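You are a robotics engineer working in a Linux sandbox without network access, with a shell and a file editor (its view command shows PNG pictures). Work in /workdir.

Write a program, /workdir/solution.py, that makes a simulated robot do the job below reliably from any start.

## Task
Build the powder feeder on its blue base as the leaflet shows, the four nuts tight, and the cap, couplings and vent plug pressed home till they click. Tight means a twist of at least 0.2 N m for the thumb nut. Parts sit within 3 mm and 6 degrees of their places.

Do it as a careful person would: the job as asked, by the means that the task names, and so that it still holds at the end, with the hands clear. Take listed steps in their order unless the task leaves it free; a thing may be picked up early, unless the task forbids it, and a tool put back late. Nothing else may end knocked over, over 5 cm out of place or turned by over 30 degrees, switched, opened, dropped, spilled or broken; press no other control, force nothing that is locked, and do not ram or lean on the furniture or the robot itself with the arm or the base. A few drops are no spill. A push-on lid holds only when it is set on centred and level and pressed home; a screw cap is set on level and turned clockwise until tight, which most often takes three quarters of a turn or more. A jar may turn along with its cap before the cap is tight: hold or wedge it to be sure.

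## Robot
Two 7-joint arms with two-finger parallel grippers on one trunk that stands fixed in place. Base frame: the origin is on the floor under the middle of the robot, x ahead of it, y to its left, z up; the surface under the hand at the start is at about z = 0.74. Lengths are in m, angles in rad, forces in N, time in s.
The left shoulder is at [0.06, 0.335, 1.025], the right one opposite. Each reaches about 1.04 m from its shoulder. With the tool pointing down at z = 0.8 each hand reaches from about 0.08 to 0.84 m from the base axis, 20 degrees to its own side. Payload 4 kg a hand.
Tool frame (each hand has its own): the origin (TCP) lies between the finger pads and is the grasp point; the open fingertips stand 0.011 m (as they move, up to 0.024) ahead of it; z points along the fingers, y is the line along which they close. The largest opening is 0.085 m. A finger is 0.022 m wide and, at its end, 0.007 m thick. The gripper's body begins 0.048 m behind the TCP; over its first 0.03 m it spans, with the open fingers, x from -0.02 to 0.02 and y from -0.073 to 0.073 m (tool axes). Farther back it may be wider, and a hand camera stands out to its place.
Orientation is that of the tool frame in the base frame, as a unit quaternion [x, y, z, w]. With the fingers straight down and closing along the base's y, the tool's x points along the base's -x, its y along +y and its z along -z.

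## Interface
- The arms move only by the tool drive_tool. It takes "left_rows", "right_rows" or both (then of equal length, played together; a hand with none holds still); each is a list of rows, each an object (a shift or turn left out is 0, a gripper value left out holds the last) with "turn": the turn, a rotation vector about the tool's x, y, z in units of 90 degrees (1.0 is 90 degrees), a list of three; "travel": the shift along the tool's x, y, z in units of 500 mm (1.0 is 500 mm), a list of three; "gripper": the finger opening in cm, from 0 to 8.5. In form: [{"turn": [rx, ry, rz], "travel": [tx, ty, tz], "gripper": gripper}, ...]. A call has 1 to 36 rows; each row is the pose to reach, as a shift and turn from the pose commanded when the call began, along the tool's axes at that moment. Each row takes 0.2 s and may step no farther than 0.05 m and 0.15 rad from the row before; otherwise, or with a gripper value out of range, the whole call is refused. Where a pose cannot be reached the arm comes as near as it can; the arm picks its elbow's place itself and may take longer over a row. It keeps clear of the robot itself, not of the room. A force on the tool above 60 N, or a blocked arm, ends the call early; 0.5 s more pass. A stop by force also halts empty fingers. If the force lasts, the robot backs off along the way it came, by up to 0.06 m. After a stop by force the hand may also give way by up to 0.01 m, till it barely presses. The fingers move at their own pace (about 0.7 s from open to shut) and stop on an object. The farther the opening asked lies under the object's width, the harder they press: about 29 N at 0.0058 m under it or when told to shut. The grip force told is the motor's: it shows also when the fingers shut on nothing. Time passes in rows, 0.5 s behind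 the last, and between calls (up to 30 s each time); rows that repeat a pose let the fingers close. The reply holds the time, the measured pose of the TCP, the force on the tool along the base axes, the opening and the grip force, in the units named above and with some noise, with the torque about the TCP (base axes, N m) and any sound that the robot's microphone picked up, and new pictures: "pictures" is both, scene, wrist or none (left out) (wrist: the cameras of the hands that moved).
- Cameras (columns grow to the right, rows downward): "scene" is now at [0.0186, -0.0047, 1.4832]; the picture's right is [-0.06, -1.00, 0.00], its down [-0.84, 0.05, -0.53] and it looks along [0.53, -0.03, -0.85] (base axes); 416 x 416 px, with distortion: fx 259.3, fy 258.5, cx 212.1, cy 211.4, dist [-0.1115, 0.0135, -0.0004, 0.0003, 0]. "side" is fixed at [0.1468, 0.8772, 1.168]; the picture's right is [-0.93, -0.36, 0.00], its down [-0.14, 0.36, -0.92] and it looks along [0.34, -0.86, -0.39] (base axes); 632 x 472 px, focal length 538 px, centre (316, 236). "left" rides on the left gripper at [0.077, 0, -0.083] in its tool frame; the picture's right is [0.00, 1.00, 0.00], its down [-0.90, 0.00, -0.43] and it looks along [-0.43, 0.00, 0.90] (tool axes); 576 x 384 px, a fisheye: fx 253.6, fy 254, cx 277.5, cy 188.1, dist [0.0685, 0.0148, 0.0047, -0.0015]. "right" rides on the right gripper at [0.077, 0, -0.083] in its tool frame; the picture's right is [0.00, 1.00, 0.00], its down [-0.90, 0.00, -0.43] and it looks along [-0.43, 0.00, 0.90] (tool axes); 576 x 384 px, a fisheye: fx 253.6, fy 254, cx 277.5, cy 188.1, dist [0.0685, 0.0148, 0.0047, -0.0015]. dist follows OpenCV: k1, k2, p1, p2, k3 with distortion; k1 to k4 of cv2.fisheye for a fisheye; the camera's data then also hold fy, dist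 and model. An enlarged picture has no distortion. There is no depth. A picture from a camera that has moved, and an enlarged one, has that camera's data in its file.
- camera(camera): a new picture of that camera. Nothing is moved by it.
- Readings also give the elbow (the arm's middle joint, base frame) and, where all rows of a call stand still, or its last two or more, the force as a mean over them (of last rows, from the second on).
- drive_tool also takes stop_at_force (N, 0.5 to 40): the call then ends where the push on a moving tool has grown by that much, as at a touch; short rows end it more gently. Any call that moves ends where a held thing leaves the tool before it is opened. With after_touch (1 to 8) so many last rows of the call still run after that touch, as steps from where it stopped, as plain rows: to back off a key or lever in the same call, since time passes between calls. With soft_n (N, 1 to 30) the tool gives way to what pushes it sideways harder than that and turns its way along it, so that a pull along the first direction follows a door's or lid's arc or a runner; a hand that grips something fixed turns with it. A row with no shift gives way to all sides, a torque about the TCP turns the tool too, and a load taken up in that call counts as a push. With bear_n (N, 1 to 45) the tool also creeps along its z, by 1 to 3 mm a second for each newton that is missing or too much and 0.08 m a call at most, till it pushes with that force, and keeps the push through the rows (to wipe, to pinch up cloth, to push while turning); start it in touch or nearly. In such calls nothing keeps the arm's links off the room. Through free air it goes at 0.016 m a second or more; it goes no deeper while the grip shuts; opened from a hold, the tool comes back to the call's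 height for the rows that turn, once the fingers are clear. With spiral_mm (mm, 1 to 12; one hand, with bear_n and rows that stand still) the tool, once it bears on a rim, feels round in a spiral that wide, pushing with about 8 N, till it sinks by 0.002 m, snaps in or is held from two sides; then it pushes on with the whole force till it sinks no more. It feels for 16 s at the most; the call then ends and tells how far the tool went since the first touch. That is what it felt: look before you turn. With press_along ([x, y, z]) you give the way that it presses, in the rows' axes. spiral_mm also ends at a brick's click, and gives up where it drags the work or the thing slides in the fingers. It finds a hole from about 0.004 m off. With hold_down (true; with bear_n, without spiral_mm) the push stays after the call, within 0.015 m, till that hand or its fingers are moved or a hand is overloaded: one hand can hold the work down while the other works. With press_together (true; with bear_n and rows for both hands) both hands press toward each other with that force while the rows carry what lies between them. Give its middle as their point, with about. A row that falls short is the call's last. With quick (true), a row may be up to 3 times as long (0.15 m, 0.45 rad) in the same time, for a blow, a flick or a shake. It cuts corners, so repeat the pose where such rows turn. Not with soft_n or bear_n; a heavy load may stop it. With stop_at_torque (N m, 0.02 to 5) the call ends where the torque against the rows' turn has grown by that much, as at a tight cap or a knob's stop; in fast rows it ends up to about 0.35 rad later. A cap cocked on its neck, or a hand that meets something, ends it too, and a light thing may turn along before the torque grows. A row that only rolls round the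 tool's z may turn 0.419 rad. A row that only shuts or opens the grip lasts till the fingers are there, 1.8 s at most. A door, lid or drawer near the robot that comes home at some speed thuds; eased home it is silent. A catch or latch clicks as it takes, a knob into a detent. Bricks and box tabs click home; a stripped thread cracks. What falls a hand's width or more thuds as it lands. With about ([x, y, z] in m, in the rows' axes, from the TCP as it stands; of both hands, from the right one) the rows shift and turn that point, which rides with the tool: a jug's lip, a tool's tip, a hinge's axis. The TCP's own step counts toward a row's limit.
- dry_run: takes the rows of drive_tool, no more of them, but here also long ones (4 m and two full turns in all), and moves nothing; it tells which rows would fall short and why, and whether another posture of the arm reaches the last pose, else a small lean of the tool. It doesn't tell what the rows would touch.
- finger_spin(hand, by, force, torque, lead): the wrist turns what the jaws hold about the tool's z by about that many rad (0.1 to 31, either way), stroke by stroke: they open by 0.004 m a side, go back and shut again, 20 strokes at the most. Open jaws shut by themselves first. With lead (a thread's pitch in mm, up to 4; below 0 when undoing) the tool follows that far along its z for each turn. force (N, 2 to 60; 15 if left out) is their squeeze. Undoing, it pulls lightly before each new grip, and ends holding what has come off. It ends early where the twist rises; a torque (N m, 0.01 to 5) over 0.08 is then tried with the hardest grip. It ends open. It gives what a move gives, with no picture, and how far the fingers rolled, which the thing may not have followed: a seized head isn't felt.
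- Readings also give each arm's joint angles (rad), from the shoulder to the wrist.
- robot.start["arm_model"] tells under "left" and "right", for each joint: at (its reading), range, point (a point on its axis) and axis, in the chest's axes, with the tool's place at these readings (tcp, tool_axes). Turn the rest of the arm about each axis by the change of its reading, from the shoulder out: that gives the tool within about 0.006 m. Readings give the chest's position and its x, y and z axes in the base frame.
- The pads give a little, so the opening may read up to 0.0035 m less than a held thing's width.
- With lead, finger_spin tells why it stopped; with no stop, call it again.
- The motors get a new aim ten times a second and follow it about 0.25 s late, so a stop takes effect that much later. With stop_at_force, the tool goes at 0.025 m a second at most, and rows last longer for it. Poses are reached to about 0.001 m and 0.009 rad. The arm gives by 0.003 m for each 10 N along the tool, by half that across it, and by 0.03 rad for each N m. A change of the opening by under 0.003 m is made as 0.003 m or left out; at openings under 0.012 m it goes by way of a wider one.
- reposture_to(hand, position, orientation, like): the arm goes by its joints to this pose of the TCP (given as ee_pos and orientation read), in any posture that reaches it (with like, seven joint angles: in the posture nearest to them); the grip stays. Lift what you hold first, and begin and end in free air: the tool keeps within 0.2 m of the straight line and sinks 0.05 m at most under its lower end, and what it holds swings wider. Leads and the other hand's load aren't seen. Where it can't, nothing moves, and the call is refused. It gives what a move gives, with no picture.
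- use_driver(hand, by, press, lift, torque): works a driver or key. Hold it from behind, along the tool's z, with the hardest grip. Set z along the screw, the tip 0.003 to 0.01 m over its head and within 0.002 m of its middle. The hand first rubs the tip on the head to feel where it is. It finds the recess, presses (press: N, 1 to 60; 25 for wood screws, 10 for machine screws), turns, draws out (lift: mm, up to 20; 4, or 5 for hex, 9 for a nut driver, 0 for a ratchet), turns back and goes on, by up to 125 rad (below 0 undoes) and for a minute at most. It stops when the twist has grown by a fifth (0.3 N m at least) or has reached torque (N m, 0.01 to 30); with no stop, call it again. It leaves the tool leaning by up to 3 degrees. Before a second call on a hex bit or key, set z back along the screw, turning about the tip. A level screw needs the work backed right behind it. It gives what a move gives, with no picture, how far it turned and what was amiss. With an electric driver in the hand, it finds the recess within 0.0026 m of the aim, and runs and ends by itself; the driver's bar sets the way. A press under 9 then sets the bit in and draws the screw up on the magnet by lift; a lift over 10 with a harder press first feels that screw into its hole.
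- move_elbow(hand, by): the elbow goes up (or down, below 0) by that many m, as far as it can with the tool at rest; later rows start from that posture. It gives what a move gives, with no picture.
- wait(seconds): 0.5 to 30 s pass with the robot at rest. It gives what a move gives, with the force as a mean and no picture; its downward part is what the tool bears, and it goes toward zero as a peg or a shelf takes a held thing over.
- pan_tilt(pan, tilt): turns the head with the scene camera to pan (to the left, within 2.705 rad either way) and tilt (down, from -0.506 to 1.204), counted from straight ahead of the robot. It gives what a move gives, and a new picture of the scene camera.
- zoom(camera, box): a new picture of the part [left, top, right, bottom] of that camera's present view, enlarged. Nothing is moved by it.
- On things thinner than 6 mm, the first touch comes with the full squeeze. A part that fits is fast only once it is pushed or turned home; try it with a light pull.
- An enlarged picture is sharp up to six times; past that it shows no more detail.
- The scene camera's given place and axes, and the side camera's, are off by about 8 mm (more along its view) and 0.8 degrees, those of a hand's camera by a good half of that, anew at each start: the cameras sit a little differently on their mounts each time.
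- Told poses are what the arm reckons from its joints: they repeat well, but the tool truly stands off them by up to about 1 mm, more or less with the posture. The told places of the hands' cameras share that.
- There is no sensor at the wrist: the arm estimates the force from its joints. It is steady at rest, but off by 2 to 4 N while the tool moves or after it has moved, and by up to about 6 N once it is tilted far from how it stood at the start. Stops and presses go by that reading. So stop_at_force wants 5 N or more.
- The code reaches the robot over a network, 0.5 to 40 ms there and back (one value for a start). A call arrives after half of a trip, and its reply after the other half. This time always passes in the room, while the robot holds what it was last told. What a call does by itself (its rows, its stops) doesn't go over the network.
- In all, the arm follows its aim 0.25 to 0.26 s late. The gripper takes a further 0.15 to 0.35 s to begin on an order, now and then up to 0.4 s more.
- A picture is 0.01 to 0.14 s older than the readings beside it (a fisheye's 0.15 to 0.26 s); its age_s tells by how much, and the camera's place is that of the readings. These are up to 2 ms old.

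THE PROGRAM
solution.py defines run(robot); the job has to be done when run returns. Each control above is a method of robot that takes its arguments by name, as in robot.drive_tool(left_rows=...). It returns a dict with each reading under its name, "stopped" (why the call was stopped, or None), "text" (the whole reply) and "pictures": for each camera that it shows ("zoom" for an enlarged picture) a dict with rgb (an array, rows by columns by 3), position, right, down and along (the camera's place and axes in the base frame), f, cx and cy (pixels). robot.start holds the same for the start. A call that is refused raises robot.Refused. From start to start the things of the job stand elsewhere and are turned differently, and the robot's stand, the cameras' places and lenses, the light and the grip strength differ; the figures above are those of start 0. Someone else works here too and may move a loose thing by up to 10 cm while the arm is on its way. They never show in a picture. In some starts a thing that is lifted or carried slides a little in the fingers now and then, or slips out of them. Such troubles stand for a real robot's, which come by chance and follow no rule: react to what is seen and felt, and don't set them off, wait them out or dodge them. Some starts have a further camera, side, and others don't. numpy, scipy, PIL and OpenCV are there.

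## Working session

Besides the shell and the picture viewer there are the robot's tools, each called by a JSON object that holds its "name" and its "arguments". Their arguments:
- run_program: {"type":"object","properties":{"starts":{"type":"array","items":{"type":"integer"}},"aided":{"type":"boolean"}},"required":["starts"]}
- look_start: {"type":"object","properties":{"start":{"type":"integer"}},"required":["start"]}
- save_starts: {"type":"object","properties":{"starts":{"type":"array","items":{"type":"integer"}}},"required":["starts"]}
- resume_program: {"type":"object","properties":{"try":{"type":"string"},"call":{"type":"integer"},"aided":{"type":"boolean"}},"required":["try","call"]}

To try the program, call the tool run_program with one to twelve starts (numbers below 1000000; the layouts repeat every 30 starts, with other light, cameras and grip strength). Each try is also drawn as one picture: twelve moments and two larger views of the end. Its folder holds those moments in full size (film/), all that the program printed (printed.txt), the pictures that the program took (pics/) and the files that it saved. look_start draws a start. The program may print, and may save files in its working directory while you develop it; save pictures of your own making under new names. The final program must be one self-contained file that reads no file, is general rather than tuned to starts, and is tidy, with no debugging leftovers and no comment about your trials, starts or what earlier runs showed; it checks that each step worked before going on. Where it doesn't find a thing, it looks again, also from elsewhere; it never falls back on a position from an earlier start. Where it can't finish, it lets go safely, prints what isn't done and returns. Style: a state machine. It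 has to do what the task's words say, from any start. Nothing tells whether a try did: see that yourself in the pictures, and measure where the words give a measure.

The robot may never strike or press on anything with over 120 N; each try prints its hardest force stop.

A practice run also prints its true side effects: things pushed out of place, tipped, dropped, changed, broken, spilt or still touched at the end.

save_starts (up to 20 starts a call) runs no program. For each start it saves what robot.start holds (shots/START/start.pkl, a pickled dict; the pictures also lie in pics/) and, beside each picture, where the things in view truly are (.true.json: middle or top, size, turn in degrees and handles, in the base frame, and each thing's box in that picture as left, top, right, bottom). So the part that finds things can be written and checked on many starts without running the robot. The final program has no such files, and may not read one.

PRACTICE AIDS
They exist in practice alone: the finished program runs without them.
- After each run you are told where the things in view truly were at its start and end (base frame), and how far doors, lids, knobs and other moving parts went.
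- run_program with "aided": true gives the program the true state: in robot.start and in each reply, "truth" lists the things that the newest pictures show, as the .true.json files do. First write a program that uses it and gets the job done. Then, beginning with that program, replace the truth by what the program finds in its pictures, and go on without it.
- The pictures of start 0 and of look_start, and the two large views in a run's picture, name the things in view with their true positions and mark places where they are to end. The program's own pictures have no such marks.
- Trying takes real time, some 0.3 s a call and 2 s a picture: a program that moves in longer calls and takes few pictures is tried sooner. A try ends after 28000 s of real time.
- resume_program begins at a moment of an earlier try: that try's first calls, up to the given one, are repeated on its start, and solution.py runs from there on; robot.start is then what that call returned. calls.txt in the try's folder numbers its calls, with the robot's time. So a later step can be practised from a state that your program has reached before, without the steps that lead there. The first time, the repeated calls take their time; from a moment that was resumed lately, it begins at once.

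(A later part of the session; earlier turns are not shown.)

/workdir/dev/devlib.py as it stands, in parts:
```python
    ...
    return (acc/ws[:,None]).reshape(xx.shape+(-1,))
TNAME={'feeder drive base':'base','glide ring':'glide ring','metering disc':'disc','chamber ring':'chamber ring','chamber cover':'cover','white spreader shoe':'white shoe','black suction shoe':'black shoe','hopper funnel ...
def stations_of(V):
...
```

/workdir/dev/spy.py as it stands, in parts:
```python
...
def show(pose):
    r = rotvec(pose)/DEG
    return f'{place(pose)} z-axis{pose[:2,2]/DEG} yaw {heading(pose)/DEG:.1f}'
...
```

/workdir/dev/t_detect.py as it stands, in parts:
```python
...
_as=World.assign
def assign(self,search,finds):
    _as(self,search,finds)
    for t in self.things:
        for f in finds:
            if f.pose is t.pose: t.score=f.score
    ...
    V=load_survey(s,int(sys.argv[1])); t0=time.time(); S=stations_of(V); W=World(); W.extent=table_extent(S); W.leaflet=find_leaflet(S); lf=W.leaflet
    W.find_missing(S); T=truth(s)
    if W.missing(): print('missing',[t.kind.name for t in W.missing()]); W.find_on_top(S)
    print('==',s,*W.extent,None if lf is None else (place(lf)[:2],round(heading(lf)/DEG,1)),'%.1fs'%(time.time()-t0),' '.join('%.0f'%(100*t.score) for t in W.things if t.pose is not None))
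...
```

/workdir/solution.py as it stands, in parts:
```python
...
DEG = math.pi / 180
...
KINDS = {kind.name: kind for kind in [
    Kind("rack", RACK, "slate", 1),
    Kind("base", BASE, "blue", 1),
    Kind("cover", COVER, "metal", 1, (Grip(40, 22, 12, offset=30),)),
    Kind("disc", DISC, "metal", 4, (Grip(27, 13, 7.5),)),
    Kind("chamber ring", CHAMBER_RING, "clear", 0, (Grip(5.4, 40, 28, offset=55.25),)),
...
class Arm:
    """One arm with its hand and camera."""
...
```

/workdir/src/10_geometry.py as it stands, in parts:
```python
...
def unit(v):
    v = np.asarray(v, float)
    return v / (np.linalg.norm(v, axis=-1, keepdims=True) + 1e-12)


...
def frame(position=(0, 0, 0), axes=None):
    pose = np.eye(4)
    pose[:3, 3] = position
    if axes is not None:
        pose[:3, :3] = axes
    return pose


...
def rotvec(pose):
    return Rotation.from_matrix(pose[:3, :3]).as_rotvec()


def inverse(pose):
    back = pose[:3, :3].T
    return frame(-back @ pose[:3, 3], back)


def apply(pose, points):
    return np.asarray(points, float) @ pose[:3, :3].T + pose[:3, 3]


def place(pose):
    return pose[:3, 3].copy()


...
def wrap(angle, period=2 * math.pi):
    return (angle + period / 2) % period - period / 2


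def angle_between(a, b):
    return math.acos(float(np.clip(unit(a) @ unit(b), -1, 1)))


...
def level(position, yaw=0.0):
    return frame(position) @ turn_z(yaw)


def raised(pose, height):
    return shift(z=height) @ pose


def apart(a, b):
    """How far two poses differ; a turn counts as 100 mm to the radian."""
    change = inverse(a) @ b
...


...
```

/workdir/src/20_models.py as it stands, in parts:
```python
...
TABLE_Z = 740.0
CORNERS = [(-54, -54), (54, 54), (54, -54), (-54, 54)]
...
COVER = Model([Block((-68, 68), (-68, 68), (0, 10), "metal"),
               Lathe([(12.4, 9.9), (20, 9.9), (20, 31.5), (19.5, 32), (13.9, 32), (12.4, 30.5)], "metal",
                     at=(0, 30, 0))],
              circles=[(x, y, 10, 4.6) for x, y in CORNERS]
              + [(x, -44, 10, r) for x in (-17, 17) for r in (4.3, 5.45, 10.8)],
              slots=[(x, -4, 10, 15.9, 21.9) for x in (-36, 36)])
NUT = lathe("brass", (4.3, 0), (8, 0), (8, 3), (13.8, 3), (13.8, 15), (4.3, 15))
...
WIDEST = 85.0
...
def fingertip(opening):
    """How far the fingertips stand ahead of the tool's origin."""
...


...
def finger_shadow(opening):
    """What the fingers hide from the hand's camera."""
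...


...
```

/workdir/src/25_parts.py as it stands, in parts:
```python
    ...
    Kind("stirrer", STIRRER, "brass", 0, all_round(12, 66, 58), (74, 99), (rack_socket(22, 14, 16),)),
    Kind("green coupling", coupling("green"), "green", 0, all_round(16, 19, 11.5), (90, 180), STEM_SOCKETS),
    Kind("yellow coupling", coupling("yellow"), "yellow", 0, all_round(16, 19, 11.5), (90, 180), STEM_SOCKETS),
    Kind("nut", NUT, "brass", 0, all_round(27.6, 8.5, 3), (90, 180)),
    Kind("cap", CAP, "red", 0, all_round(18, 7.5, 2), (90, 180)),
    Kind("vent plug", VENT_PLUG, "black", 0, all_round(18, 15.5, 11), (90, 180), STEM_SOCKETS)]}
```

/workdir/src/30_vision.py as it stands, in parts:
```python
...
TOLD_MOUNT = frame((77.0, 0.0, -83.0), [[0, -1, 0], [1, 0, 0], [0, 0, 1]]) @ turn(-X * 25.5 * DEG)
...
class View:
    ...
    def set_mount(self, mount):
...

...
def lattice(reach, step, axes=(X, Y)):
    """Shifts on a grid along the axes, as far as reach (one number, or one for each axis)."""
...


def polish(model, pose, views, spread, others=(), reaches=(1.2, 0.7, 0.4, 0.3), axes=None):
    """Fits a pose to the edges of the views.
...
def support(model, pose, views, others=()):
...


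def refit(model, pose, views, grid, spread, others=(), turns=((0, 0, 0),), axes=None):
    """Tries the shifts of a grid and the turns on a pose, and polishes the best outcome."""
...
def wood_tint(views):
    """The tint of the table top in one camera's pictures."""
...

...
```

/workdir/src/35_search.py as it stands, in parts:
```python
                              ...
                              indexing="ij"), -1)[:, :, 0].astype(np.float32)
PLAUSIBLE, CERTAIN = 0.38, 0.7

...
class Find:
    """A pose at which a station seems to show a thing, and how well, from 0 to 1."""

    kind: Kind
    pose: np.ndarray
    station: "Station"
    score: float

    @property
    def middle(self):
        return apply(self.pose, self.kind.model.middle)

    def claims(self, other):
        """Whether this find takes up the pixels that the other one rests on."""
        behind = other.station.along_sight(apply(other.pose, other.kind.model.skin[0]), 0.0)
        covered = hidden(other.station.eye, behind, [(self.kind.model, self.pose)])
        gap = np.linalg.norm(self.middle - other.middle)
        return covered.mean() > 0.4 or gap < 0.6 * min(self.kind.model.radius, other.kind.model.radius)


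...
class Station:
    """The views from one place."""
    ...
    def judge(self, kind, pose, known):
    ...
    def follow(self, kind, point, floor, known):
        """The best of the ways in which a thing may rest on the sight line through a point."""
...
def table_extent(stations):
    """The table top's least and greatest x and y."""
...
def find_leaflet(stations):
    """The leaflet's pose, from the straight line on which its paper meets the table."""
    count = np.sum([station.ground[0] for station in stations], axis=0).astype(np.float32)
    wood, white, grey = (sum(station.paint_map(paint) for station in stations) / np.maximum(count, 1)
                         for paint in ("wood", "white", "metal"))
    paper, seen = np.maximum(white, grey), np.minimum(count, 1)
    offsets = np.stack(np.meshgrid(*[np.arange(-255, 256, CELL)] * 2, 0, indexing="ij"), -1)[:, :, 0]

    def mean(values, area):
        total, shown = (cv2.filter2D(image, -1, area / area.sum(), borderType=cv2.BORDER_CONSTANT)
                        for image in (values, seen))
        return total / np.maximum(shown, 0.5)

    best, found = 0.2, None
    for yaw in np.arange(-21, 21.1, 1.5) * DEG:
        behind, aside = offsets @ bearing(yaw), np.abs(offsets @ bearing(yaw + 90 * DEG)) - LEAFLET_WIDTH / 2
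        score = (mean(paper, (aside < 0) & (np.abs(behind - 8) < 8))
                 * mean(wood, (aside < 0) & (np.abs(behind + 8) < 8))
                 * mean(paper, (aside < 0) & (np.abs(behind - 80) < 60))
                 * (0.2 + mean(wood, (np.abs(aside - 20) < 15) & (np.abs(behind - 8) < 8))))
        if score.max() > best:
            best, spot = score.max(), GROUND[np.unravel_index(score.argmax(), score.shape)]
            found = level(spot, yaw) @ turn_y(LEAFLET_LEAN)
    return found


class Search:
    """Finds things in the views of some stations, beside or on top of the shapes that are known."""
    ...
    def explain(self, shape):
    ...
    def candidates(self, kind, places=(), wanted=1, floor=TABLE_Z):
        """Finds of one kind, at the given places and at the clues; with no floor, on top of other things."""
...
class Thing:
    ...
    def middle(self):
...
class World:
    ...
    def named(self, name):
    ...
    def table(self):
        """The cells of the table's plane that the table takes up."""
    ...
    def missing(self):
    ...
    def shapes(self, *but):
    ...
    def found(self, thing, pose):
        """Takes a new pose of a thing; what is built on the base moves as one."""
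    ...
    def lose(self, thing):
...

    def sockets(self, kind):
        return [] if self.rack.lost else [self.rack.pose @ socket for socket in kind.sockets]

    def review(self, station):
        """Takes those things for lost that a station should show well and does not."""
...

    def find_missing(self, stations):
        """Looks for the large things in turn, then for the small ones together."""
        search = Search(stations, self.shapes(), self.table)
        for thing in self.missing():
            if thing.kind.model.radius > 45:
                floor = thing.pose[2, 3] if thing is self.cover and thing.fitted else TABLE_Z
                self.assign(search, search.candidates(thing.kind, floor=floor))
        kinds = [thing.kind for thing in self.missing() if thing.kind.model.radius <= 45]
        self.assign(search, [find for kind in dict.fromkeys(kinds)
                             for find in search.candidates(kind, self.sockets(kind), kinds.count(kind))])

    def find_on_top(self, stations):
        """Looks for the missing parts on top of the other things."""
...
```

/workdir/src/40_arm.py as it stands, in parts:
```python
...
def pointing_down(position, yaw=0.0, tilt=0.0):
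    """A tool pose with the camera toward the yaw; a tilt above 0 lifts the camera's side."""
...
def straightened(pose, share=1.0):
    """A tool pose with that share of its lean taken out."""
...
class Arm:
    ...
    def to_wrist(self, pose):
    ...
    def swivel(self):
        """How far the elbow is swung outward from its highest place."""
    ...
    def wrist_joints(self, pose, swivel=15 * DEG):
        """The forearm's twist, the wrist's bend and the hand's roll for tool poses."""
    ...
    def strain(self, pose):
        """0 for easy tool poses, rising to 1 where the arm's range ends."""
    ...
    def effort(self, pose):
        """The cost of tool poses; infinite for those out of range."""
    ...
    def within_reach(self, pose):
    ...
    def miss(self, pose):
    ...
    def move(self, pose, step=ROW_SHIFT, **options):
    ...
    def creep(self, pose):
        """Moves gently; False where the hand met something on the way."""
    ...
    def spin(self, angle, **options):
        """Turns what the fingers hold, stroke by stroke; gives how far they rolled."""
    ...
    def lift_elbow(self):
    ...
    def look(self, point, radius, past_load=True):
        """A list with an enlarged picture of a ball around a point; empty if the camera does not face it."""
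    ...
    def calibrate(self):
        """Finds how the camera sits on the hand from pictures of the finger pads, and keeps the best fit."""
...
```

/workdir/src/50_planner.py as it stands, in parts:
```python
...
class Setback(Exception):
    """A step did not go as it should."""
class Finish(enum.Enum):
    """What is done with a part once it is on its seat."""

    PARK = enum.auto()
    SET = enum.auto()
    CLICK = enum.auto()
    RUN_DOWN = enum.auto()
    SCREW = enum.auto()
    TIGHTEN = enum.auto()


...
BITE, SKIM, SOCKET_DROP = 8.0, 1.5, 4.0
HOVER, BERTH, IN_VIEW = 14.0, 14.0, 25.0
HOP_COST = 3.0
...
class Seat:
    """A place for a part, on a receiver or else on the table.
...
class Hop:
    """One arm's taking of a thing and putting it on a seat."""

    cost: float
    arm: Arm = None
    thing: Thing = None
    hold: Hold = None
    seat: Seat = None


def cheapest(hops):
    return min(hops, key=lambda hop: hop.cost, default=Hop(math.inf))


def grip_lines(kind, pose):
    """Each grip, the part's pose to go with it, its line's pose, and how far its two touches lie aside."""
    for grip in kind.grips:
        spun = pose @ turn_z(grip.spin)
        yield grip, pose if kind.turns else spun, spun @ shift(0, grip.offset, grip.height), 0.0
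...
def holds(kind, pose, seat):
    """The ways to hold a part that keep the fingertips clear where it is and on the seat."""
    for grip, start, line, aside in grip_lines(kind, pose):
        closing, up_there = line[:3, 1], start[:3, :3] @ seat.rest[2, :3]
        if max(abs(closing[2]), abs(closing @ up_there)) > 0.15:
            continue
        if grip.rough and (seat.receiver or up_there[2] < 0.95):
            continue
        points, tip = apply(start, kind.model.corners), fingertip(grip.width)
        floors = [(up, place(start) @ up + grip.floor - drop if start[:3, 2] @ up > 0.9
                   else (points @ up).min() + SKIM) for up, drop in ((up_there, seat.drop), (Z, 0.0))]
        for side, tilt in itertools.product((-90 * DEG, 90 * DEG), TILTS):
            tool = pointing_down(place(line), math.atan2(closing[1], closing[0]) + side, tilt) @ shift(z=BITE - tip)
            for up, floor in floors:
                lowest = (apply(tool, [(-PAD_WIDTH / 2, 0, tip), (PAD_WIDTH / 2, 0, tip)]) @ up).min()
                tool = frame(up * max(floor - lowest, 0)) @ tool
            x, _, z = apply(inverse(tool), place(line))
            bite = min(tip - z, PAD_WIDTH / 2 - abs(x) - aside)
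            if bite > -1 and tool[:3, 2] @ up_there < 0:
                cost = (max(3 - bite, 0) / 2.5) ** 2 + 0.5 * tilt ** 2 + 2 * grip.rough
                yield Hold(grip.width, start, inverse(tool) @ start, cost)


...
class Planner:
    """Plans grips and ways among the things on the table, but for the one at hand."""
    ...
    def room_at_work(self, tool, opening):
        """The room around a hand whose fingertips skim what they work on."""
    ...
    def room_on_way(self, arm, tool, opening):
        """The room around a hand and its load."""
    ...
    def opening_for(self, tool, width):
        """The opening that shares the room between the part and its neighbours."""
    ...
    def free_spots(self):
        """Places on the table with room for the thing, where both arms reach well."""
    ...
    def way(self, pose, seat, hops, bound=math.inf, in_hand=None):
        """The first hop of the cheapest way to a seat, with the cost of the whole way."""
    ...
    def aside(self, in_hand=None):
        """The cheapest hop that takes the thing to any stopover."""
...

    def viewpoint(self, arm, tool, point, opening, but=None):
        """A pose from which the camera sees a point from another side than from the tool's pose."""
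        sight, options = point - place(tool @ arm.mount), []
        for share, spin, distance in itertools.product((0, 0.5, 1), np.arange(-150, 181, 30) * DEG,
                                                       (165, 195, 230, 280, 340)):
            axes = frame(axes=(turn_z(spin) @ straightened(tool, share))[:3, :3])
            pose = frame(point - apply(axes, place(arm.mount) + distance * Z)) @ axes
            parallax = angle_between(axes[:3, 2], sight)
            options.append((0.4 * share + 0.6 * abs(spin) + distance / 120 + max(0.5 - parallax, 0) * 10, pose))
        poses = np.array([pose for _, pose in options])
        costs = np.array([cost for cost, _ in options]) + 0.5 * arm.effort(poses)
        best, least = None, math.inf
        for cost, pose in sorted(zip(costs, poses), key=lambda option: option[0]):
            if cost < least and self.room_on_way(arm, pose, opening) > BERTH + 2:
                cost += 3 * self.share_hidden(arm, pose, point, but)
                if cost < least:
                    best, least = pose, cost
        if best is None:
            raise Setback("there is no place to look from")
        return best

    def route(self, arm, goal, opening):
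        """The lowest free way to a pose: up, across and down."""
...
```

```bash
cd /workdir; python - <<'EOF'
def sub(path, old, new, count=1):
    t=open(path).read()
    assert old in t, (path, old)
    open(path,'w').write(t.replace(old,new,count))
f='src/35_search.py'
sub(f,'best, found = 0.2, None','best, found = 0.4, None')
sub(f,'PLAUSIBLE, CERTAIN = 0.38, 0.7','PLAUSIBLE, LIKELY, CERTAIN = 0.38, 0.52, 0.7')
t=open(f).read(); a=t.index('    def find_missing')
t=t[:a]+'''    def find_missing(self, stations, least):
        """Looks for the large things in turn, for the small ones together, and last on top of other things."""
        search = Search(stations, self.shapes(), self.table)
        for thing in self.missing():
            if thing.kind.model.radius > 45:
                floor = thing.pose[2, 3] if thing is self.cover and thing.fitted else TABLE_Z
                self.assign(search, search.candidates(thing.kind, floor=floor), least)
        kinds = [thing.kind for thing in self.missing() if thing.kind.model.radius <= 45]
        self.assign(search, [find for kind in dict.fromkeys(kinds)
                             for find in search.candidates(kind, self.sockets(kind), kinds.count(kind))], least)
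        kinds = dict.fromkeys(thing.kind for thing in self.missing() if thing.kind.grips and not thing.fitted)
        self.assign(search, [find for kind in kinds for find in search.candidates(kind, floor=None)], least)

    def assign(self, search, finds, least):
        taken = []
        for find in sorted(finds, key=lambda find: -find.score):
            thing = next((thing for thing in self.missing() if thing.kind is find.kind), None)
            if thing and find.score > least and not any(other.claims(find) for other in taken):
                self.found(thing, find.pose)
                taken.append(find)
                search.explain(thing.shape)
'''
open(f,'w').write(t)
sub(f,'''    def sockets(self, kind):''','''    def fitted_at(self, kind, pose):
        return next((thing for thing in self.things if thing.kind is kind and thing.fitted
                     and np.linalg.norm(place(thing.pose) - place(pose)) < 20), None)

    def sockets(self, kind):''')
f='src/50_planner.py'
sub(f,'''    TIGHTEN = enum.auto()
''','')
sub(f,'''    seat: Seat = None

''','''    seat: Seat = None

    @property
    def take(self):
        return self.thing.pose @ inverse(self.hold.held)

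    @property
    def put(self):
        return self.seat.goal @ inverse(self.hold.held)

''')
sub(f,'''    def viewpoint(self''','''    def lookout(self, spot):
        """The arm and pose for a wide look at a spot of the table; None if there is none."""
        options = []
        for arm, (tilt, ahead), height in itertools.product(self.arms, ((10 * DEG, -22), (28 * DEG, 150)), (405, 470)):
            axes = pointing_down((0, 0, 0), 0, tilt)
            pose = frame((spot[0] - ahead, spot[1], TABLE_Z + height) - apply(axes, place(TOLD_MOUNT))) @ axes
            cost = arm.effort(pose) + tilt + height / 100 + bool(arm.load) + 0.3 * (arm.outward * spot[1] < 0)
            if cost < math.inf and self.room_on_way(arm, pose, WIDEST) > BERTH:
                options.append((cost, arm, pose))
        return min(options, key=lambda option: option[0])[1:] if options else None

    def viewpoint(self''')
sub('dev/t_detect.py','def assign(self,search,finds):\n    _as(self,search,finds)','def assign(self,search,finds,least):\n    _as(self,search,finds,least)')
sub('dev/t_detect.py','W.find_missing(S);','W.find_missing(S,PLAUSIBLE);')
sub('dev/t_detect.py',"; W.find_on_top(S)",'')
EOF
cat > src/60_job.py <<'EOF'


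# ---------------------------------------------------------------------------
# The job
# ---------------------------------------------------------------------------


@dataclass(frozen=True)
class Step:
    """A part, what takes it, its place there, how far it sinks in, and how it is finished."""

    part: str
    receiver: str
    spot: tuple
    entry: float
    finish: Finish = Finish.SET


def nut_step(corner, finish=Finish.SCREW):
    return Step("nut", "base", (*CORNERS[corner], 92), 15, finish)


# The first nut is only run down, since alone it would lever the cover up; a second round tightens all four.
STEPS = (
    Step("glide ring", "base", (0, 0, 35), 38),
    Step("disc", "base", (0, 0, 45), 28),
    Step("cap", "base", (0, 0, 64.4), 8.6, Finish.CLICK),
    Step("chamber ring", "base", (0, 0, 30), 22),
    Step("cover", "base", (0, 0, 82), 25),
    nut_step(0, Finish.RUN_DOWN),
    *[nut_step(corner) for corner in (1, 2, 3, 0, 2, 3, 1)],
    Step("black shoe", "cover", (36, -4, -31), 41),
    Step("white shoe", "cover", (-36, -4, -31), 41),
    Step("yellow coupling", "cover", (17, -44, 1), 9, Finish.CLICK),
    Step("green coupling", "cover", (-17, -44, 1), 9, Finish.CLICK),
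    Step("funnel", "cover", (0, 30, 14), 18),
    Step("stirrer", "funnel", (0, 0, 3), 53),
    Step("sight tube", "funnel", (0, 0, 46), 30),
    Step("sieve", "sight tube", (0, 0, 46), 10),
    Step("lid", "sieve", (0, 0, 12), 8),
    Step("vent plug", "lid", (0, 0, 11), 9, Finish.CLICK),
)

SURVEY_SPOTS = ((408, -430), (408, -140), (790, -140), (790, -430), (408, 470), (408, 160), (790, 160), (790, 470))
MORE_SPOTS = tuple(itertools.product((330, 600, 830), (-570, -285, 10, 315, 620)))
SEEN = 0.36
SEAT_TOLERANCE, LEAN_TOLERANCE = 2.2, 4 * DEG
PITCH, THREAD_START, NUT_TORQUE = 1.25, 7.3, 0.35
SETBACKS_PER_STEP = 9


class State(enum.Enum):
    SURVEY = enum.auto()
    CHOOSE = enum.auto()
    SEARCH = enum.auto()
    INSPECT = enum.auto()
    PICK = enum.auto()
    ALIGN = enum.auto()
    INSERT = enum.auto()
    PRESS = enum.auto()
    SCREW = enum.auto()
    RELEASE = enum.auto()
    VERIFY = enum.auto()
    RECOVER = enum.auto()
    PUT_AWAY = enum.auto()
    FINISH = enum.auto()
    DONE = enum.auto()


class Job:
    """The state machine. Each state is a method that returns the next state."""

    def __init__(self, robot):
        self.robot, self.world = robot, World()
        self.arms = [Arm(robot, side) for side in ("left", "right")]
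        self.steps = list(STEPS)
        self.arm = self.hop = None
        self.views, self.shunned = [], []
        self.setbacks = self.searches = 0
        self.surveyed = self.home = self.regrip = self.giving_up = False

    def run(self):
        state = State.SURVEY
        while state is not State.DONE:
            try:
                state = getattr(self, state.name.lower())()
            except (Setback, self.robot.Refused) as trouble:
                print(f"Setback in {state.name.lower()}: {trouble}")
                self.setbacks += 1
                state = State.RECOVER if self.setbacks < SETBACKS_PER_STEP + 3 else State.FINISH

    # States

    def survey(self):
        """Calibrates the hand cameras and finds everything on the table."""
        seen = []
        for spot in SURVEY_SPOTS:
            views = self.visit(spot)
            if views:
                seen.append((self.arm, views))
                if self.arm.mount_support < 0.85:
                    self.arm.calibrate()
        for arm in self.arms:
            own = [view for other, views in seen if other is arm for view in views]
            if not own:
                raise Setback(f"the {arm.side} hand saw nothing")
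            arm.wood = wood_tint(own)
            for view in own:
                view.wood = arm.wood
                view.set_mount(arm.mount)
        stations = [Station(views) for _, views in seen]
        self.world.extent, self.world.leaflet = table_extent(stations), find_leaflet(stations)
        self.world.find_missing(stations, PLAUSIBLE)
        self.surveyed = True
        return State.SEARCH if self.world.missing() else State.CHOOSE

    def choose(self):
        """Plans the next hop of the first step that is not done."""
        if not self.steps:
            return State.FINISH
        step, world = self.steps[0], self.world
        kind = KINDS[step.part]
        seat = Seat(world.named(step.receiver), frame(step.spot), step.entry, step.finish)
        loose = [thing for thing in world.things if thing.kind is kind and thing.loose]
        self.home = False
        if seat.receiver.lost:
            return State.SEARCH
        if self.holding():
            planner, hop = self.planner(self.hop.thing), Hop(math.inf)
            if self.hop.thing.kind is kind and not self.regrip:
                hop = planner.way(self.hop.thing.pose, seat, 2, in_hand=self.hop)
            return self.adopt(hop if hop.arm else planner.aside(self.hop), State.ALIGN)
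        if fitted := world.fitted_at(kind, seat.pose):
            return self.adopt(self.planner(fitted).hop(seat.pose, seat), State.ALIGN)
        if not loose:
            return State.SEARCH
        return self.adopt(self.first_hop(loose, seat), State.INSPECT)

    def search(self):
        """Looks for what is missing: first where it was last seen, then from ever farther places."""
        world = self.world
        hints = [thing.middle[:2] for thing in world.missing() if thing.pose is not None]
        others = sorted(MORE_SPOTS + SURVEY_SPOTS,
                        key=lambda spot: np.linalg.norm(spot - hints[0]) if hints else 0)
        least = PLAUSIBLE if self.searches else LIKELY
        self.searches += 1
        for spot in hints + others:
            if views := self.visit(spot):
                station = Station(views)
                world.review(station)
                world.find_missing([station], least)
            if not world.missing():
                self.searches = 0
                return State.CHOOSE
        if self.searches > 2:
            self.setbacks = SETBACKS_PER_STEP
        raise Setback("not found: " + ", ".join(thing.kind.name for thing in world.missing()))

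    def inspect(self):
        """Takes a close look at the part that is to be picked."""
        hop, arm, thing = self.hop, self.arm, self.hop.thing
        opening = min(hop.hold.width + 14, WIDEST)
        self.go(arm, self.planner().viewpoint(arm, hop.take, thing.middle, opening, thing), opening)
        self.views = self.look_at(thing, self.grip_point())
        yaws = np.arange(-24, 25, 3) * DEG if thing.kind.turns or not thing.upright else [0]
        pose = self.fit(thing, self.views, lattice(6, 0.75), yaws)
        station, known = Station(self.views[:1]), self.world.shapes(thing)
        find = station.judge(thing.kind, pose, known)
        if find.score < CERTAIN:
            other = station.follow(thing.kind, thing.middle, thing.heights[0], known)
            find = other if other.score > find.score + 0.1 else find
        if find.score < PLAUSIBLE:
            self.world.lose(thing)
            raise Setback(f"the {thing.kind.name} is not where it was")
        self.world.found(thing, find.pose)
        return State.PICK if apart(find.pose, hop.hold.start) < 35 else State.CHOOSE

    def pick(self):
        hop, arm, thing = self.hop, self.arm, self.hop.thing
        model, width = thing.kind.model, hop.hold.width
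        opening = self.planner(thing).opening_for(hop.take, width)
        depth = thing.heights[1] - apply(hop.take, finger_shadow(width).corners)[:, 2].min()
        self.go(arm, raised(hop.take, depth + HOVER), opening)
        if not self.confirm(thing, self.grip_point()):
            raise Setback(f"the {thing.kind.name} has moved")
        if arm.miss(raised(hop.take, depth + HOVER)) > 4:
            arm.move(raised(hop.take, depth + HOVER))
        if self.sink(hop.take, (depth + 3, 0)) > 2.5:
            self.shunned.append((arm, hop.take))
            raise Setback(f"the fingers met something at the {thing.kind.name}")
        arm.set_opening(0)
        views = arm.look(thing.middle, model.radius + 6)
        held = inverse(views[0].tool) @ thing.pose
        held[1, 3] = hop.hold.held[1, 3]
        others = self.world.shapes(thing)
        pose = polish(model, views[0].tool @ held, views, (1, 1, 0, 0, 0, thing.yaw_play), others)
        if not max(width - 4.5, 1) < arm.opening < width + 2.5:
            self.shunned.append((arm, hop.take))
            arm.set_opening(opening)
            raise Setback(f"the fingers did not close on the {thing.kind.name}")
        thing.held = True
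        self.note_load(inverse(views[0].tool) @ pose)
        arm.move(raised(arm.pose, 35), step=12)
        self.check_load()
        return State.ALIGN

    def align(self):
        """Measures the receiver from two sides and the part in the hand, and ends over the seat."""
        arm, seat = self.arm, self.hop.seat
        opening = None if arm.load else min(self.hop.hold.width + 10, WIDEST)
        if seat.receiver:
            self.go(arm, self.planner().viewpoint(arm, self.hover(), seat.mouth, opening or arm.opening,
                                                  seat.receiver), opening)
            self.views = self.look_at(seat.receiver, seat.mouth)
            yaws = np.arange(-3, 3.1, 1) * DEG if seat.receiver.kind.turns else [0]
            pose = self.fit(seat.receiver, self.views, lattice(6, 0.75), yaws)
            if support(seat.receiver.kind.model, pose, self.views, self.world.shapes(seat.receiver)) < SEEN:
                self.world.lose(seat.receiver)
                raise Setback(f"the {seat.receiver.kind.name} is not where it was")
            self.world.found(seat.receiver, pose)
        self.go(arm, self.hover(), opening)
        if arm.load and self.measure_load() > 5:
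            return State.CHOOSE
        if seat.receiver and not self.confirm(seat.receiver, seat.mouth):
            self.shunned.append((arm, self.hop.put))
            raise Setback(f"the {seat.receiver.kind.name} is not seen well")
        if arm.load:
            return State.INSERT
        return State.PRESS if seat.finish is Finish.CLICK else State.SCREW

    def insert(self):
        """Lowers the part into its seat, feeling for the hole if it does not go in."""
        arm, seat = self.arm, self.hop.seat
        enough = {Finish.PARK: 3.0, Finish.SET: 1.8, Finish.CLICK: seat.entry - 3.5}.get(seat.finish, THREAD_START + 2)
        end = {Finish.PARK: -1.5, Finish.SET: -1.0, Finish.CLICK: 0.0}.get(seat.finish, THREAD_START - 1)
        arm.clicked = False
        left = self.sink(self.hop.put, (seat.entry + 7, seat.entry + 4, seat.entry + 1.5, end))
        if left > enough:
            self.measure_load()
            left = self.sink(self.hop.put, (end,))
        if enough < left < seat.entry + 2 and seat.receiver:
            arm.press(12, spiral_mm=3)
            left = arm.pose[2, 3] - self.hop.put[2, 3]
        self.check_load()
        if left > enough:
            self.shunned.append((arm, self.hop.put))
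            self.regrip = self.setbacks % 3 == 2
            raise Setback(f"the {self.hop.thing.kind.name} stays {left:.0f} mm above its seat")
        if seat.finish in (Finish.SCREW, Finish.RUN_DOWN):
            self.let_go(raised(seat.pose, THREAD_START))
            return State.SCREW
        return State.PRESS if seat.finish is Finish.CLICK else State.RELEASE

    def press(self):
        """Presses the part home: in the grip, or with the shut fingertips if that did not do."""
        arm, thing = self.arm, self.hop.thing
        if not arm.load:
            arm.set_opening(0)
            tip = apply(arm.pose, (np.clip(-40 * arm.pose[2, 0], -8, 8), 0, fingertip(0)))
            top = apply(thing.pose, Z * thing.kind.model.high[2])
            self.sink(frame(top - tip) @ arm.pose, (HOVER, 0))
        for force in (22, 32) if arm.load else (28, 40):
            if not arm.clicked:
                arm.press(force)
        self.home = arm.clicked or not arm.load
        return State.RELEASE

    def screw(self):
        """Turns a nut down its stud, and on till it is tight unless it is only to be run down."""
        arm, thing, seat = self.arm, self.hop.thing, self.hop.seat
        tight = False
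        for _ in range(9):
            height = self.measure_nut()
            self.home = height < 1.4 if seat.finish is Finish.RUN_DOWN else tight and height < SEAT_TOLERANCE
            if self.home:
                return State.RELEASE
            grip = frame(place(thing.pose) + Z * (3.5 + fingertip(NUT.high[0] * 2)), straightened(arm.pose)[:3, :3])
            self.sink(grip, (0,))
            if tight:
                arm.spin(-4, lead=-PITCH, force=30, torque=NUT_TORQUE + 0.2)
                arm.set_opening(40)
            elif seat.finish is Finish.RUN_DOWN:
                arm.spin(min((height - 0.7) / PITCH * 2 * math.pi, 20), lead=PITCH, force=15, torque=0.2)
            else:
                arm.spin(20, lead=PITCH, force=15 if height > 1 else 30, torque=NUT_TORQUE)
            tight = not tight and "torque asked" in (arm.stopped or "")
            thing.fitted = True
        raise Setback("a nut does not come tight")

    def release(self):
        arm, thing = self.arm, self.hop.thing
        if arm.load:
            self.let_go(self.hop.seat.pose)
        depth = thing.heights[1] - apply(arm.pose, finger_shadow(arm.opening).corners)[:, 2].min()
        arm.move(raised(arm.pose, max(depth, 0) + HOVER + 4), step=12)
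        return State.CHOOSE if self.hop.seat.finish is Finish.PARK else State.VERIFY

    def verify(self):
        """Checks that the part sits in its place, from a second place if need be."""
        arm, thing, seat = self.arm, self.hop.thing, self.hop.seat
        model, others = thing.kind.model, self.world.shapes(thing)
        views, heights = [], Z * np.arange(-2, seat.entry + 2, 0.5)[:, None]
        for second in (False, True):
            if second:
                self.go(arm, self.planner().viewpoint(arm, arm.pose, thing.middle, arm.opening, thing))
            views += arm.look(thing.middle, model.radius + 8)
            pose = refit(model, seat.pose, views, heights, (0.4, 0.4, 1, 0.02, 0.02, thing.yaw_play), others)
            seen = support(model, pose, views, others) > SEEN
            off = np.linalg.norm(place(pose) - place(seat.pose))
            seated = seen and off < SEAT_TOLERANCE and angle_between(pose[:3, 2], Z) < LEAN_TOLERANCE
            if seated:
                break
        thing.pose, thing.lost = seat.pose if seated else pose, not seen
        thing.fitted = seated or seen and seat.finish is not Finish.SET and off < seat.entry - 3
        if not seated:
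            raise Setback(f"the {thing.kind.name} does not sit in its place")
        if not self.home and seat.finish is not Finish.SET:
            raise Setback(f"the {thing.kind.name} has not clicked")
        self.steps.pop(0)
        self.setbacks, self.shunned = 0, []
        return State.CHOOSE

    def recover(self):
        """Lifts the hand clear, then tries again or gives up."""
        if self.arm:
            depth = self.hover()[2, 3] - self.arm.pose[2, 3] if self.hop and self.near_seat() else 0
            self.arm.move(raised(self.arm.pose, max(depth, 30)), step=12)
            self.check_load()
        if self.setbacks >= SETBACKS_PER_STEP:
            return State.PUT_AWAY if self.holding() else State.FINISH
        return State.CHOOSE if self.surveyed else State.SURVEY

    def put_away(self):
        """Sets down what the hand holds."""
        self.adopt(self.planner(self.hop.thing).aside(self.hop), None)
        self.go(self.arm, self.hover())
        self.sink(self.hop.put, (-1.5,))
        self.release()
        return State.FINISH

    def finish(self):
        for arm in self.arms:
            try:
                if arm.load:
                    self.arm = arm
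                    self.sink(raised(arm.pose, TABLE_Z - arm.pose[2, 3]), (0,))
                    self.let_go(arm.pose @ arm.load[1])
                self.travel(arm, arm.parked)
            except (Setback, self.robot.Refused) as trouble:
                print(f"The {arm.side} hand stays where it is: {trouble}")
        undone = dict.fromkeys(step.part for step in self.steps)
        print("Not done: " + ", ".join(undone) if undone else "The feeder is built.")
        return State.DONE

    # Planning

    def planner(self, thing=None):
        return Planner(self.world, self.arms, self.shunned, thing)

    def first_hop(self, things, seat):
        """The first hop toward a seat; it clears away whatever lies on the part or hems it in."""
        best = Hop(math.inf)
        for hops in (1, 2, 3):
            for thing in things if hops < 3 or not best.arm else ():
                extra = HOP_COST * bool(self.world.burden(thing))
                hop = self.planner(thing).way(thing.pose, seat, hops, best.cost - extra)
                best = cheapest([best, replace(hop, cost=hop.cost + extra)])
        if best.arm:
            burden = self.world.burden(best.thing)
            return self.planner(burden).aside() if burden else best
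        neighbours = [other for other in self.world.things if other.loose and other is not things[0]]
        neighbours.sort(key=lambda other: np.linalg.norm(other.middle - things[0].middle) - other.kind.model.radius)
        return cheapest([self.planner(other).aside() for other in neighbours[:1]])

    def adopt(self, hop, state):
        if not hop.arm:
            self.shunned = []
            raise Setback("there is no grip for the part")
        self.hop, self.arm = hop, hop.arm
        if state is State.INSPECT:
            hop.thing.pose = hop.hold.start
        return state

    def holding(self):
        return any(arm.load for arm in self.arms)

    def hover(self):
        return raised(self.hop.put, self.hop.seat.entry + HOVER)

    def near_seat(self):
        return np.linalg.norm((place(self.arm.pose) - place(self.hop.put))[:2]) < 15

    def grip_point(self):
        return apply(self.hop.take, Z * (fingertip(self.hop.hold.width) - BITE))

    # Moving

    def go(self, arm, goal, opening=None):
        """Takes one hand to a pose, with the other one parked."""
        for other in self.arms:
            if other is not arm and other.miss(other.parked) > 20:
                self.travel(other, other.parked)
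        self.travel(arm, goal, opening)

    def travel(self, arm, goal, opening=None):
        goal = arm.within_reach(goal)
        for attempt in range(3):
            if attempt == 2 or abs(arm.swivel() - 15 * DEG) > 40 * DEG:
                arm.lift_elbow()
            arm.drive(self.planner().route(arm, goal, max(opening or 0, arm.opening)), opening)
            self.check_load()
            if arm.stopped:
                raise Setback(f"the {arm.side} arm was stopped: {arm.stopped}")
            if arm.miss(goal) < 4:
                return
        self.shunned.append((arm, goal))
        raise Setback(f"the {arm.side} arm does not reach its goal")

    def sink(self, goal, heights):
        """Lowers the hand gently through heights above a pose; gives how far above it the hand ends."""
        for height in heights:
            if not self.arm.creep(raised(goal, height)):
                break
        return self.arm.pose[2, 3] - goal[2, 3]

    def note_load(self, held):
        """Records the pose of the part in the hand."""
        self.hop = replace(self.hop, hold=replace(self.hop.hold, held=held))
        self.hop.arm.load = self.hop.thing.kind.model, held

    def check_load(self):
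        for arm in self.arms:
            if arm.load and arm.opening < max(self.hop.hold.width - 5, 1):
                thing = self.hop.thing
                thing.pose, thing.held, thing.lost, arm.load = arm.pose @ arm.load[1], False, True, None
                raise Setback(f"the {thing.kind.name} slipped out of the fingers")

    def let_go(self, pose):
        arm, thing = self.arm, self.hop.thing
        arm.set_opening(self.planner(thing).opening_for(arm.pose, self.hop.hold.width))
        thing.pose, thing.held, arm.load, self.regrip = pose, False, None, False

    # Measuring

    def visit(self, spot):
        """Four views that cover the table around a spot."""
        lookout = self.planner().lookout(spot)
        if lookout is None:
            return []
        self.arm, pose = lookout
        self.go(self.arm, pose, None if self.arm.load else WIDEST)
        return [view for dx, dy in itertools.product((-107, 107), (-100, 100))
                for view in self.arm.look((spot[0] + dx, spot[1] + dy, TABLE_Z), 140)]

    def look_at(self, thing, point):
        """A view of a whole thing and, of a large one, a closer view around a point."""
        radius = thing.kind.model.radius
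        return self.arm.look(thing.middle, radius + 10) + (self.arm.look(point, 34) if radius > 45 else [])

    def fit(self, thing, views, grid, yaws=(0,)):
        lean = 0.0 if thing.upright else 0.04
        return refit(thing.kind.model, thing.pose, views, grid, (2, 2, 2, lean, lean, thing.yaw_play),
                     self.world.shapes(thing), [Z * yaw for yaw in yaws])

    def confirm(self, thing, point):
        """Takes a thing's pose from the earlier views and new ones; False if they do not agree."""
        sight = unit(point - self.views[0].eye)
        views = self.look_at(thing, point)
        for reach in (4, 30):
            pose = self.fit(thing, self.views + views, lattice(reach, 0.6, [sight]))
            if support(thing.kind.model, pose, views, self.world.shapes(thing)) > SEEN:
                self.world.found(thing, pose)
                return True
        return False

    def measure_load(self):
        """Finds the part's pose in the hand; gives how far it has slid."""
        arm, thing, held = self.arm, self.hop.thing, self.hop.hold.held
        model = thing.kind.model
        views = arm.look(apply(arm.pose @ held, model.middle), model.radius + 10, past_load=False)
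        tool = views[0].tool
        axes, across = tool[:3, :3], unit(np.cross(tool[:3, 1], Z))
        steady = polish(model, tool @ held, views, (0.3, 0.3, 0.1, 0.002, 0.02, 0.02 * bool(thing.kind.turns)),
                        axes=axes)
        slid = refit(model, tool @ held, views, lattice((8, 9), 0.8, (across, Z)) - 7 * Z,
                     (1, 0.3, 1, 0.002, 0.05, 0.02 * bool(thing.kind.turns)),
                     turns=axes[:, 1] * np.arange(-20, 21, 4)[:, None] * DEG, axes=axes)
        steadiness, slide = support(model, steady, views), support(model, slid, views)
        if max(steadiness, slide) < SEEN - 0.06 and self.hop.seat.finish is not Finish.PARK:
            self.regrip = True
            raise Setback(f"the {thing.kind.name} does not sit well in the hand")
        self.note_load(inverse(tool) @ (slid if slide > steadiness + 0.12 else steady))
        return apart(held, self.hop.hold.held)

    def measure_nut(self):
        """How high the nut stands over the cover."""
        thing, cover, seat = self.hop.thing, self.world.cover, self.hop.seat
        views = self.arm.look(place(seat.pose) + 10 * Z, 32)
        beside = polish(COVER, cover.pose, views, (1, 1, 0, 0, 0, 0), self.world.shapes(cover))
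        start, others = frame(place(beside) - place(cover.pose)) @ seat.pose, self.world.shapes(thing)
        pose = refit(NUT, start, views, Z * np.arange(-4, 17, 0.5)[:, None], (0.15, 0.15, 1, 0, 0, 0), others)
        if support(NUT, pose, views, others) < SEEN - 0.06:
            if not thing.fitted:
                self.world.lose(thing)
            raise Setback("the nut is not seen on its stud")
        thing.pose = raised(seat.pose, pose[2, 3] - start[2, 3])
        return pose[2, 3] - start[2, 3]


def run(robot):
    Job(robot).run()
EOF
python - <<'EOF'
def sub(path, old, new, count=1):
    t=open(path).read()
    assert old in t, (path, old)
    open(path,'w').write(t.replace(old,new,count))
sub('/workdir/src/35_search.py','''    @property
    def loose(self):''','''    @property
    def upright(self):
        return self.pose[2, 2] > 0.9

    @property
    def yaw_play(self):
        """How far a fit may turn it about the vertical; not at all where that would not show."""
        return 0.05 if self.kind.turns or abs(self.pose[2, 2]) < 0.9 else 0.0

    @property
    def loose(self):''')
EOF
cat > dev/t_plan.py <<'EOF'
"""offline: ideal robot, no vision; checks that plans, viewpoints and routes exist"""
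exec(open('/workdir/dev/devlib.py').read())
cv2.setNumThreads(1)
class Fake:
    class Refused(Exception): pass
    def __init__(s): s.start=pickle.load(open('/workdir/shots/0/start.pkl','rb'))
T=[0]
def drive(self,path,opening=None,**o):
    prev=self.pose
    for p in path:
        c=inverse(prev)@p
        assert np.linalg.norm(place(c))<47 and np.linalg.norm(rotvec(c))<.135,(place(c),rotvec(c))
        self.roll+=wrap(self.wrist_joints(p)[2]-self.roll); prev=p
        if abs(self.roll)>3.0: print('   ROLL',self.roll)
    self.pose=path[-1]; T[0]+=.2*len(path)+.5
    if opening is not None: self.opening=opening
    return True
Arm.drive=drive; Arm.swivel=lambda s:.2
def set_opening(s,o): s.opening=o if o else JOB.hop.hold.width-1; T[0]+=1.5
Arm.set_opening=set_opening
def press(s,*a,**k): s.clicked=True
Arm.press=press
def desc(a,p):
    w=a.wrist_joints(p); return 'd%.0f t%.0f s%.2f'%(np.linalg.norm(a.to_wrist(p)),np.sign(p[2,0])*angle_between(p[:3,2],-Z)/DEG,a.strain(p))
class J(Job):
    def survey(s):
        P,s.world.extent,s.world.leaflet=pickle.load(open(f'/workdir/dev/worlds/{S}.pkl','rb'))
        for i,t in enumerate(s.world.things):
            if P[i] is not None: t.pose,t.lost=P[i],False
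        s.steps=[x for x in s.steps]
        for t in s.world.missing():
            t.pose=level(s.planner(t).free_spots[-1]); t.lost=False
        s.surveyed=True; return State.CHOOSE
    def adopt(s,hop,state):
        r=Job.adopt(s,hop,state); h=s.hop; pl=s.planner(h.thing); w=h.hold.width
        rooms=pl.room_at_work(h.take,w+4),pl.room_at_work(h.put,w+4)
        line=f'  {h.thing.kind.name:15s} {h.arm.side[0]} {h.seat.finish.name:8s}{"rack" if h.seat.receiver is s.world.rack else "":4s} c{h.cost:.1f} hc{h.hold.cost:.1f} w{w:.0f} | {desc(h.arm,h.take)} room {rooms[0]:.0f} | {desc(h.arm,h.put)} room {rooms[1]:.0f}'
        s.n+=1
        if VERB or h.cost>(6.5 if h.seat.finish is Finish.PARK else 4) : print(line)
        return r
    n=0
    def inspect(s):
        h=s.hop; o=min(h.hold.width+14,WIDEST); s.go(s.arm,s.planner().viewpoint(s.arm,h.take,h.thing.middle,o,h.thing),o); return State.PICK
    def pick(s):
        h=s.hop; d=h.thing.heights[1]-apply(h.take,finger_shadow(h.hold.width).corners)[:,2].min()
        s.go(s.arm,raised(h.take,d+HOVER),s.planner(h.thing).opening_for(h.take,h.hold.width)); s.sink(h.take,(0,)); s.arm.set_opening(0)
        h.thing.held=True; s.note_load(h.hold.held); s.arm.move(raised(s.arm.pose,35)); return State.ALIGN
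    def align(s):
        a,seat=s.arm,s.hop.seat; o=None if a.load else s.hop.hold.width+10
        if seat.receiver: s.go(a,s.planner().viewpoint(a,s.hover(),seat.mouth,o or a.opening,seat.receiver),o)
        s.go(a,s.hover(),o); return State.INSERT if a.load else State.SCREW
    def screw(s): s.home=True; s.hop.thing.pose=s.hop.seat.pose; return State.RELEASE
    def verify(s):
        s.hop.thing.fitted=True; s.steps.pop(0); s.setbacks=0; s.shunned=[]; return State.CHOOSE
VERB=sys.argv[1]=='v'
for S in map(int,sys.argv[2:]):
    t0=time.time(); T[0]=0; print('==',S); JOB=J(Fake()); JOB.run(); print('   hops',JOB.n,'cpu %.0f'%(time.time()-t0),'sim %.0f'%T[0],flush=True)
EOF
OMP_NUM_THREADS=1 python dev/t_plan.py v 10
```

```text
== 10
  glide ring      l SET          c0.0 hc0.0 w44 | d532 t0 s0.12 room 25 | d622 t0 s0.00 room 14
  disc            l SET          c0.2 hc0.0 w27 | d454 t-10 s0.09 room 25 | d649 t-10 s0.00 room 11
  cap             l CLICK        c0.5 hc0.0 w18 | d501 t-10 s0.00 room 25 | d663 t-10 s0.03 room 8
  chamber ring    l SET          c2.0 hc0.0 w5 | d655 t0 s0.00 room 25 | d619 t0 s0.00 room 16
  cover           l SET          c0.4 hc0.0 w40 | d437 t-10 s0.30 room 25 | d682 t-10 s0.30 room 25
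  nut             l RUN_DOWN     c0.0 hc0.0 w28 | d630 t0 s0.00 room 22 | d563 t0 s0.00 room 12
  nut             l SCREW        c0.9 hc0.0 w28 | d673 t0 s0.18 room 14 | d703 t0 s0.60 room 12
  nut             r SCREW        c0.1 hc0.0 w28 | d531 t0 s0.11 room 25 | d622 t0 s0.00 room 12
  nut             r PARK         c3.3 hc0.1 w28 | d429 t-18 s0.06 room 12 | d578 t-18 s0.00 room 16
  nut             l SCREW        c0.1 hc0.0 w28 | d613 t0 s0.00 room 18 | d662 t0 s0.01 room 12
  nut             l SCREW        c0.0 hc0.0 w28 | d563 t0 s0.00 room 12 | d563 t0 s0.00 room 12
  nut             l SCREW        c0.0 hc0.0 w28 | d611 t0 s0.02 room 12 | d611 t0 s0.00 room 12
  nut             l SCREW        c0.0 hc0.0 w28 | d662 t0 s0.87 room 12 | d662 t0 s0.01 room 12
  nut             l SCREW        c1.7 hc0.0 w28 | d703 t0 s0.60 room 12 | d703 t0 s0.60 room 12
  black shoe      r SET          c0.8 hc0.0 w22 | d436 t0 s0.33 room 23 | d672 t0 s0.15 room 8
  white shoe      l SET          c1.1 hc0.0 w22 | d694 t10 s0.47 room 25 | d563 t10 s0.00 room 8
  yellow coupling r PARK         c11.4 hc2.0 w31 | d635 t10 s0.00 room 8 | d698 t10 s0.53 room 11
  yellow coupling r CLICK        c5.1 hc2.4 w16 | d596 t55 s0.61 room 21 | d696 t-35 s0.50 room 9
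  green coupling  r PARK         c11.5 hc0.0 w16 | d457 t-10 s0.10 room 25 | d574 t-10 s0.00 room 18
  green coupling  l PARK    rack c5.3 hc0.6 w16 | d525 t-45 s0.21 room 10 | d679 t45 s0.25 room 25
  green coupling  r CLICK        c1.0 hc0.0 w16 | d574 t0 s0.00 room 25 | d672 t0 s0.16 room 6
  funnel          r SET          c0.4 hc0.0 w58 | d680 t18 s0.27 room 25 | d630 t18 s0.00 room 25
  stirrer         l SET          c0.2 hc0.0 w12 | d605 t10 s0.03 room 25 | d621 t10 s0.00 room 25
  sight tube      l SET          c0.1 hc0.0 w50 | d648 t0 s0.00 room 25 | d681 t0 s0.28 room 25
  sieve           l SET          c0.7 hc0.1 w52 | d697 t10 s0.52 room 13 | d635 t10 s0.00 room 25
  lid             r SET          c0.5 hc0.1 w56 | d671 t18 s0.14 room 25 | d653 t18 s0.00 room 25
  vent plug       r PARK    rack c6.0 hc0.3 w18 | d551 t-25 s0.00 room 25 | d695 t65 s0.60 room 25
  vent plug       r CLICK        c0.6 hc0.3 w18 | d572 t18 s0.06 room 25 | d658 t18 s0.00 room 25
The feeder is built.
   hops 28 cpu 25 sim 559
```

```bash
cd /workdir; python - <<'EOF'
def sub(path, old, new, count=1):
    t=open(path).read()
    assert old in t, (path, old)
    open(path,'w').write(t.replace(old,new,count))
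sub('src/50_planner.py','''                cost = (max(3 - bite, 0) / 2.5) ** 2 + 0.5 * tilt ** 2 + 2 * grip.rough
''','''                weak = (max(3 - bite, 0) / 2.5) ** 2 * (3 if seat.finish is Finish.CLICK else 1)
                cost = weak + 0.5 * tilt ** 2 + 2 * grip.rough
''')
EOF
OMP_NUM_THREADS=1 python dev/t_detect.py 15 12 7 > /tmp/c.txt 2>&1
(OMP_NUM_THREADS=1 python dev/t_plan.py q 11 13 14 15 16 17 18 19 20 22 23 > /tmp/a.txt 2>&1 &
OMP_NUM_THREADS=1 python dev/t_plan.py q 1 2 3 4 5 6 7 8 9 12 21 25 > /tmp/b.txt 2>&1; wait); cat /tmp/c.txt /tmp/a.txt /tmp/b.txt
```

```text
Still running in the background as job /tmp/bash_jobs.1000/c7fbbb660f9a (pid 3967).
```

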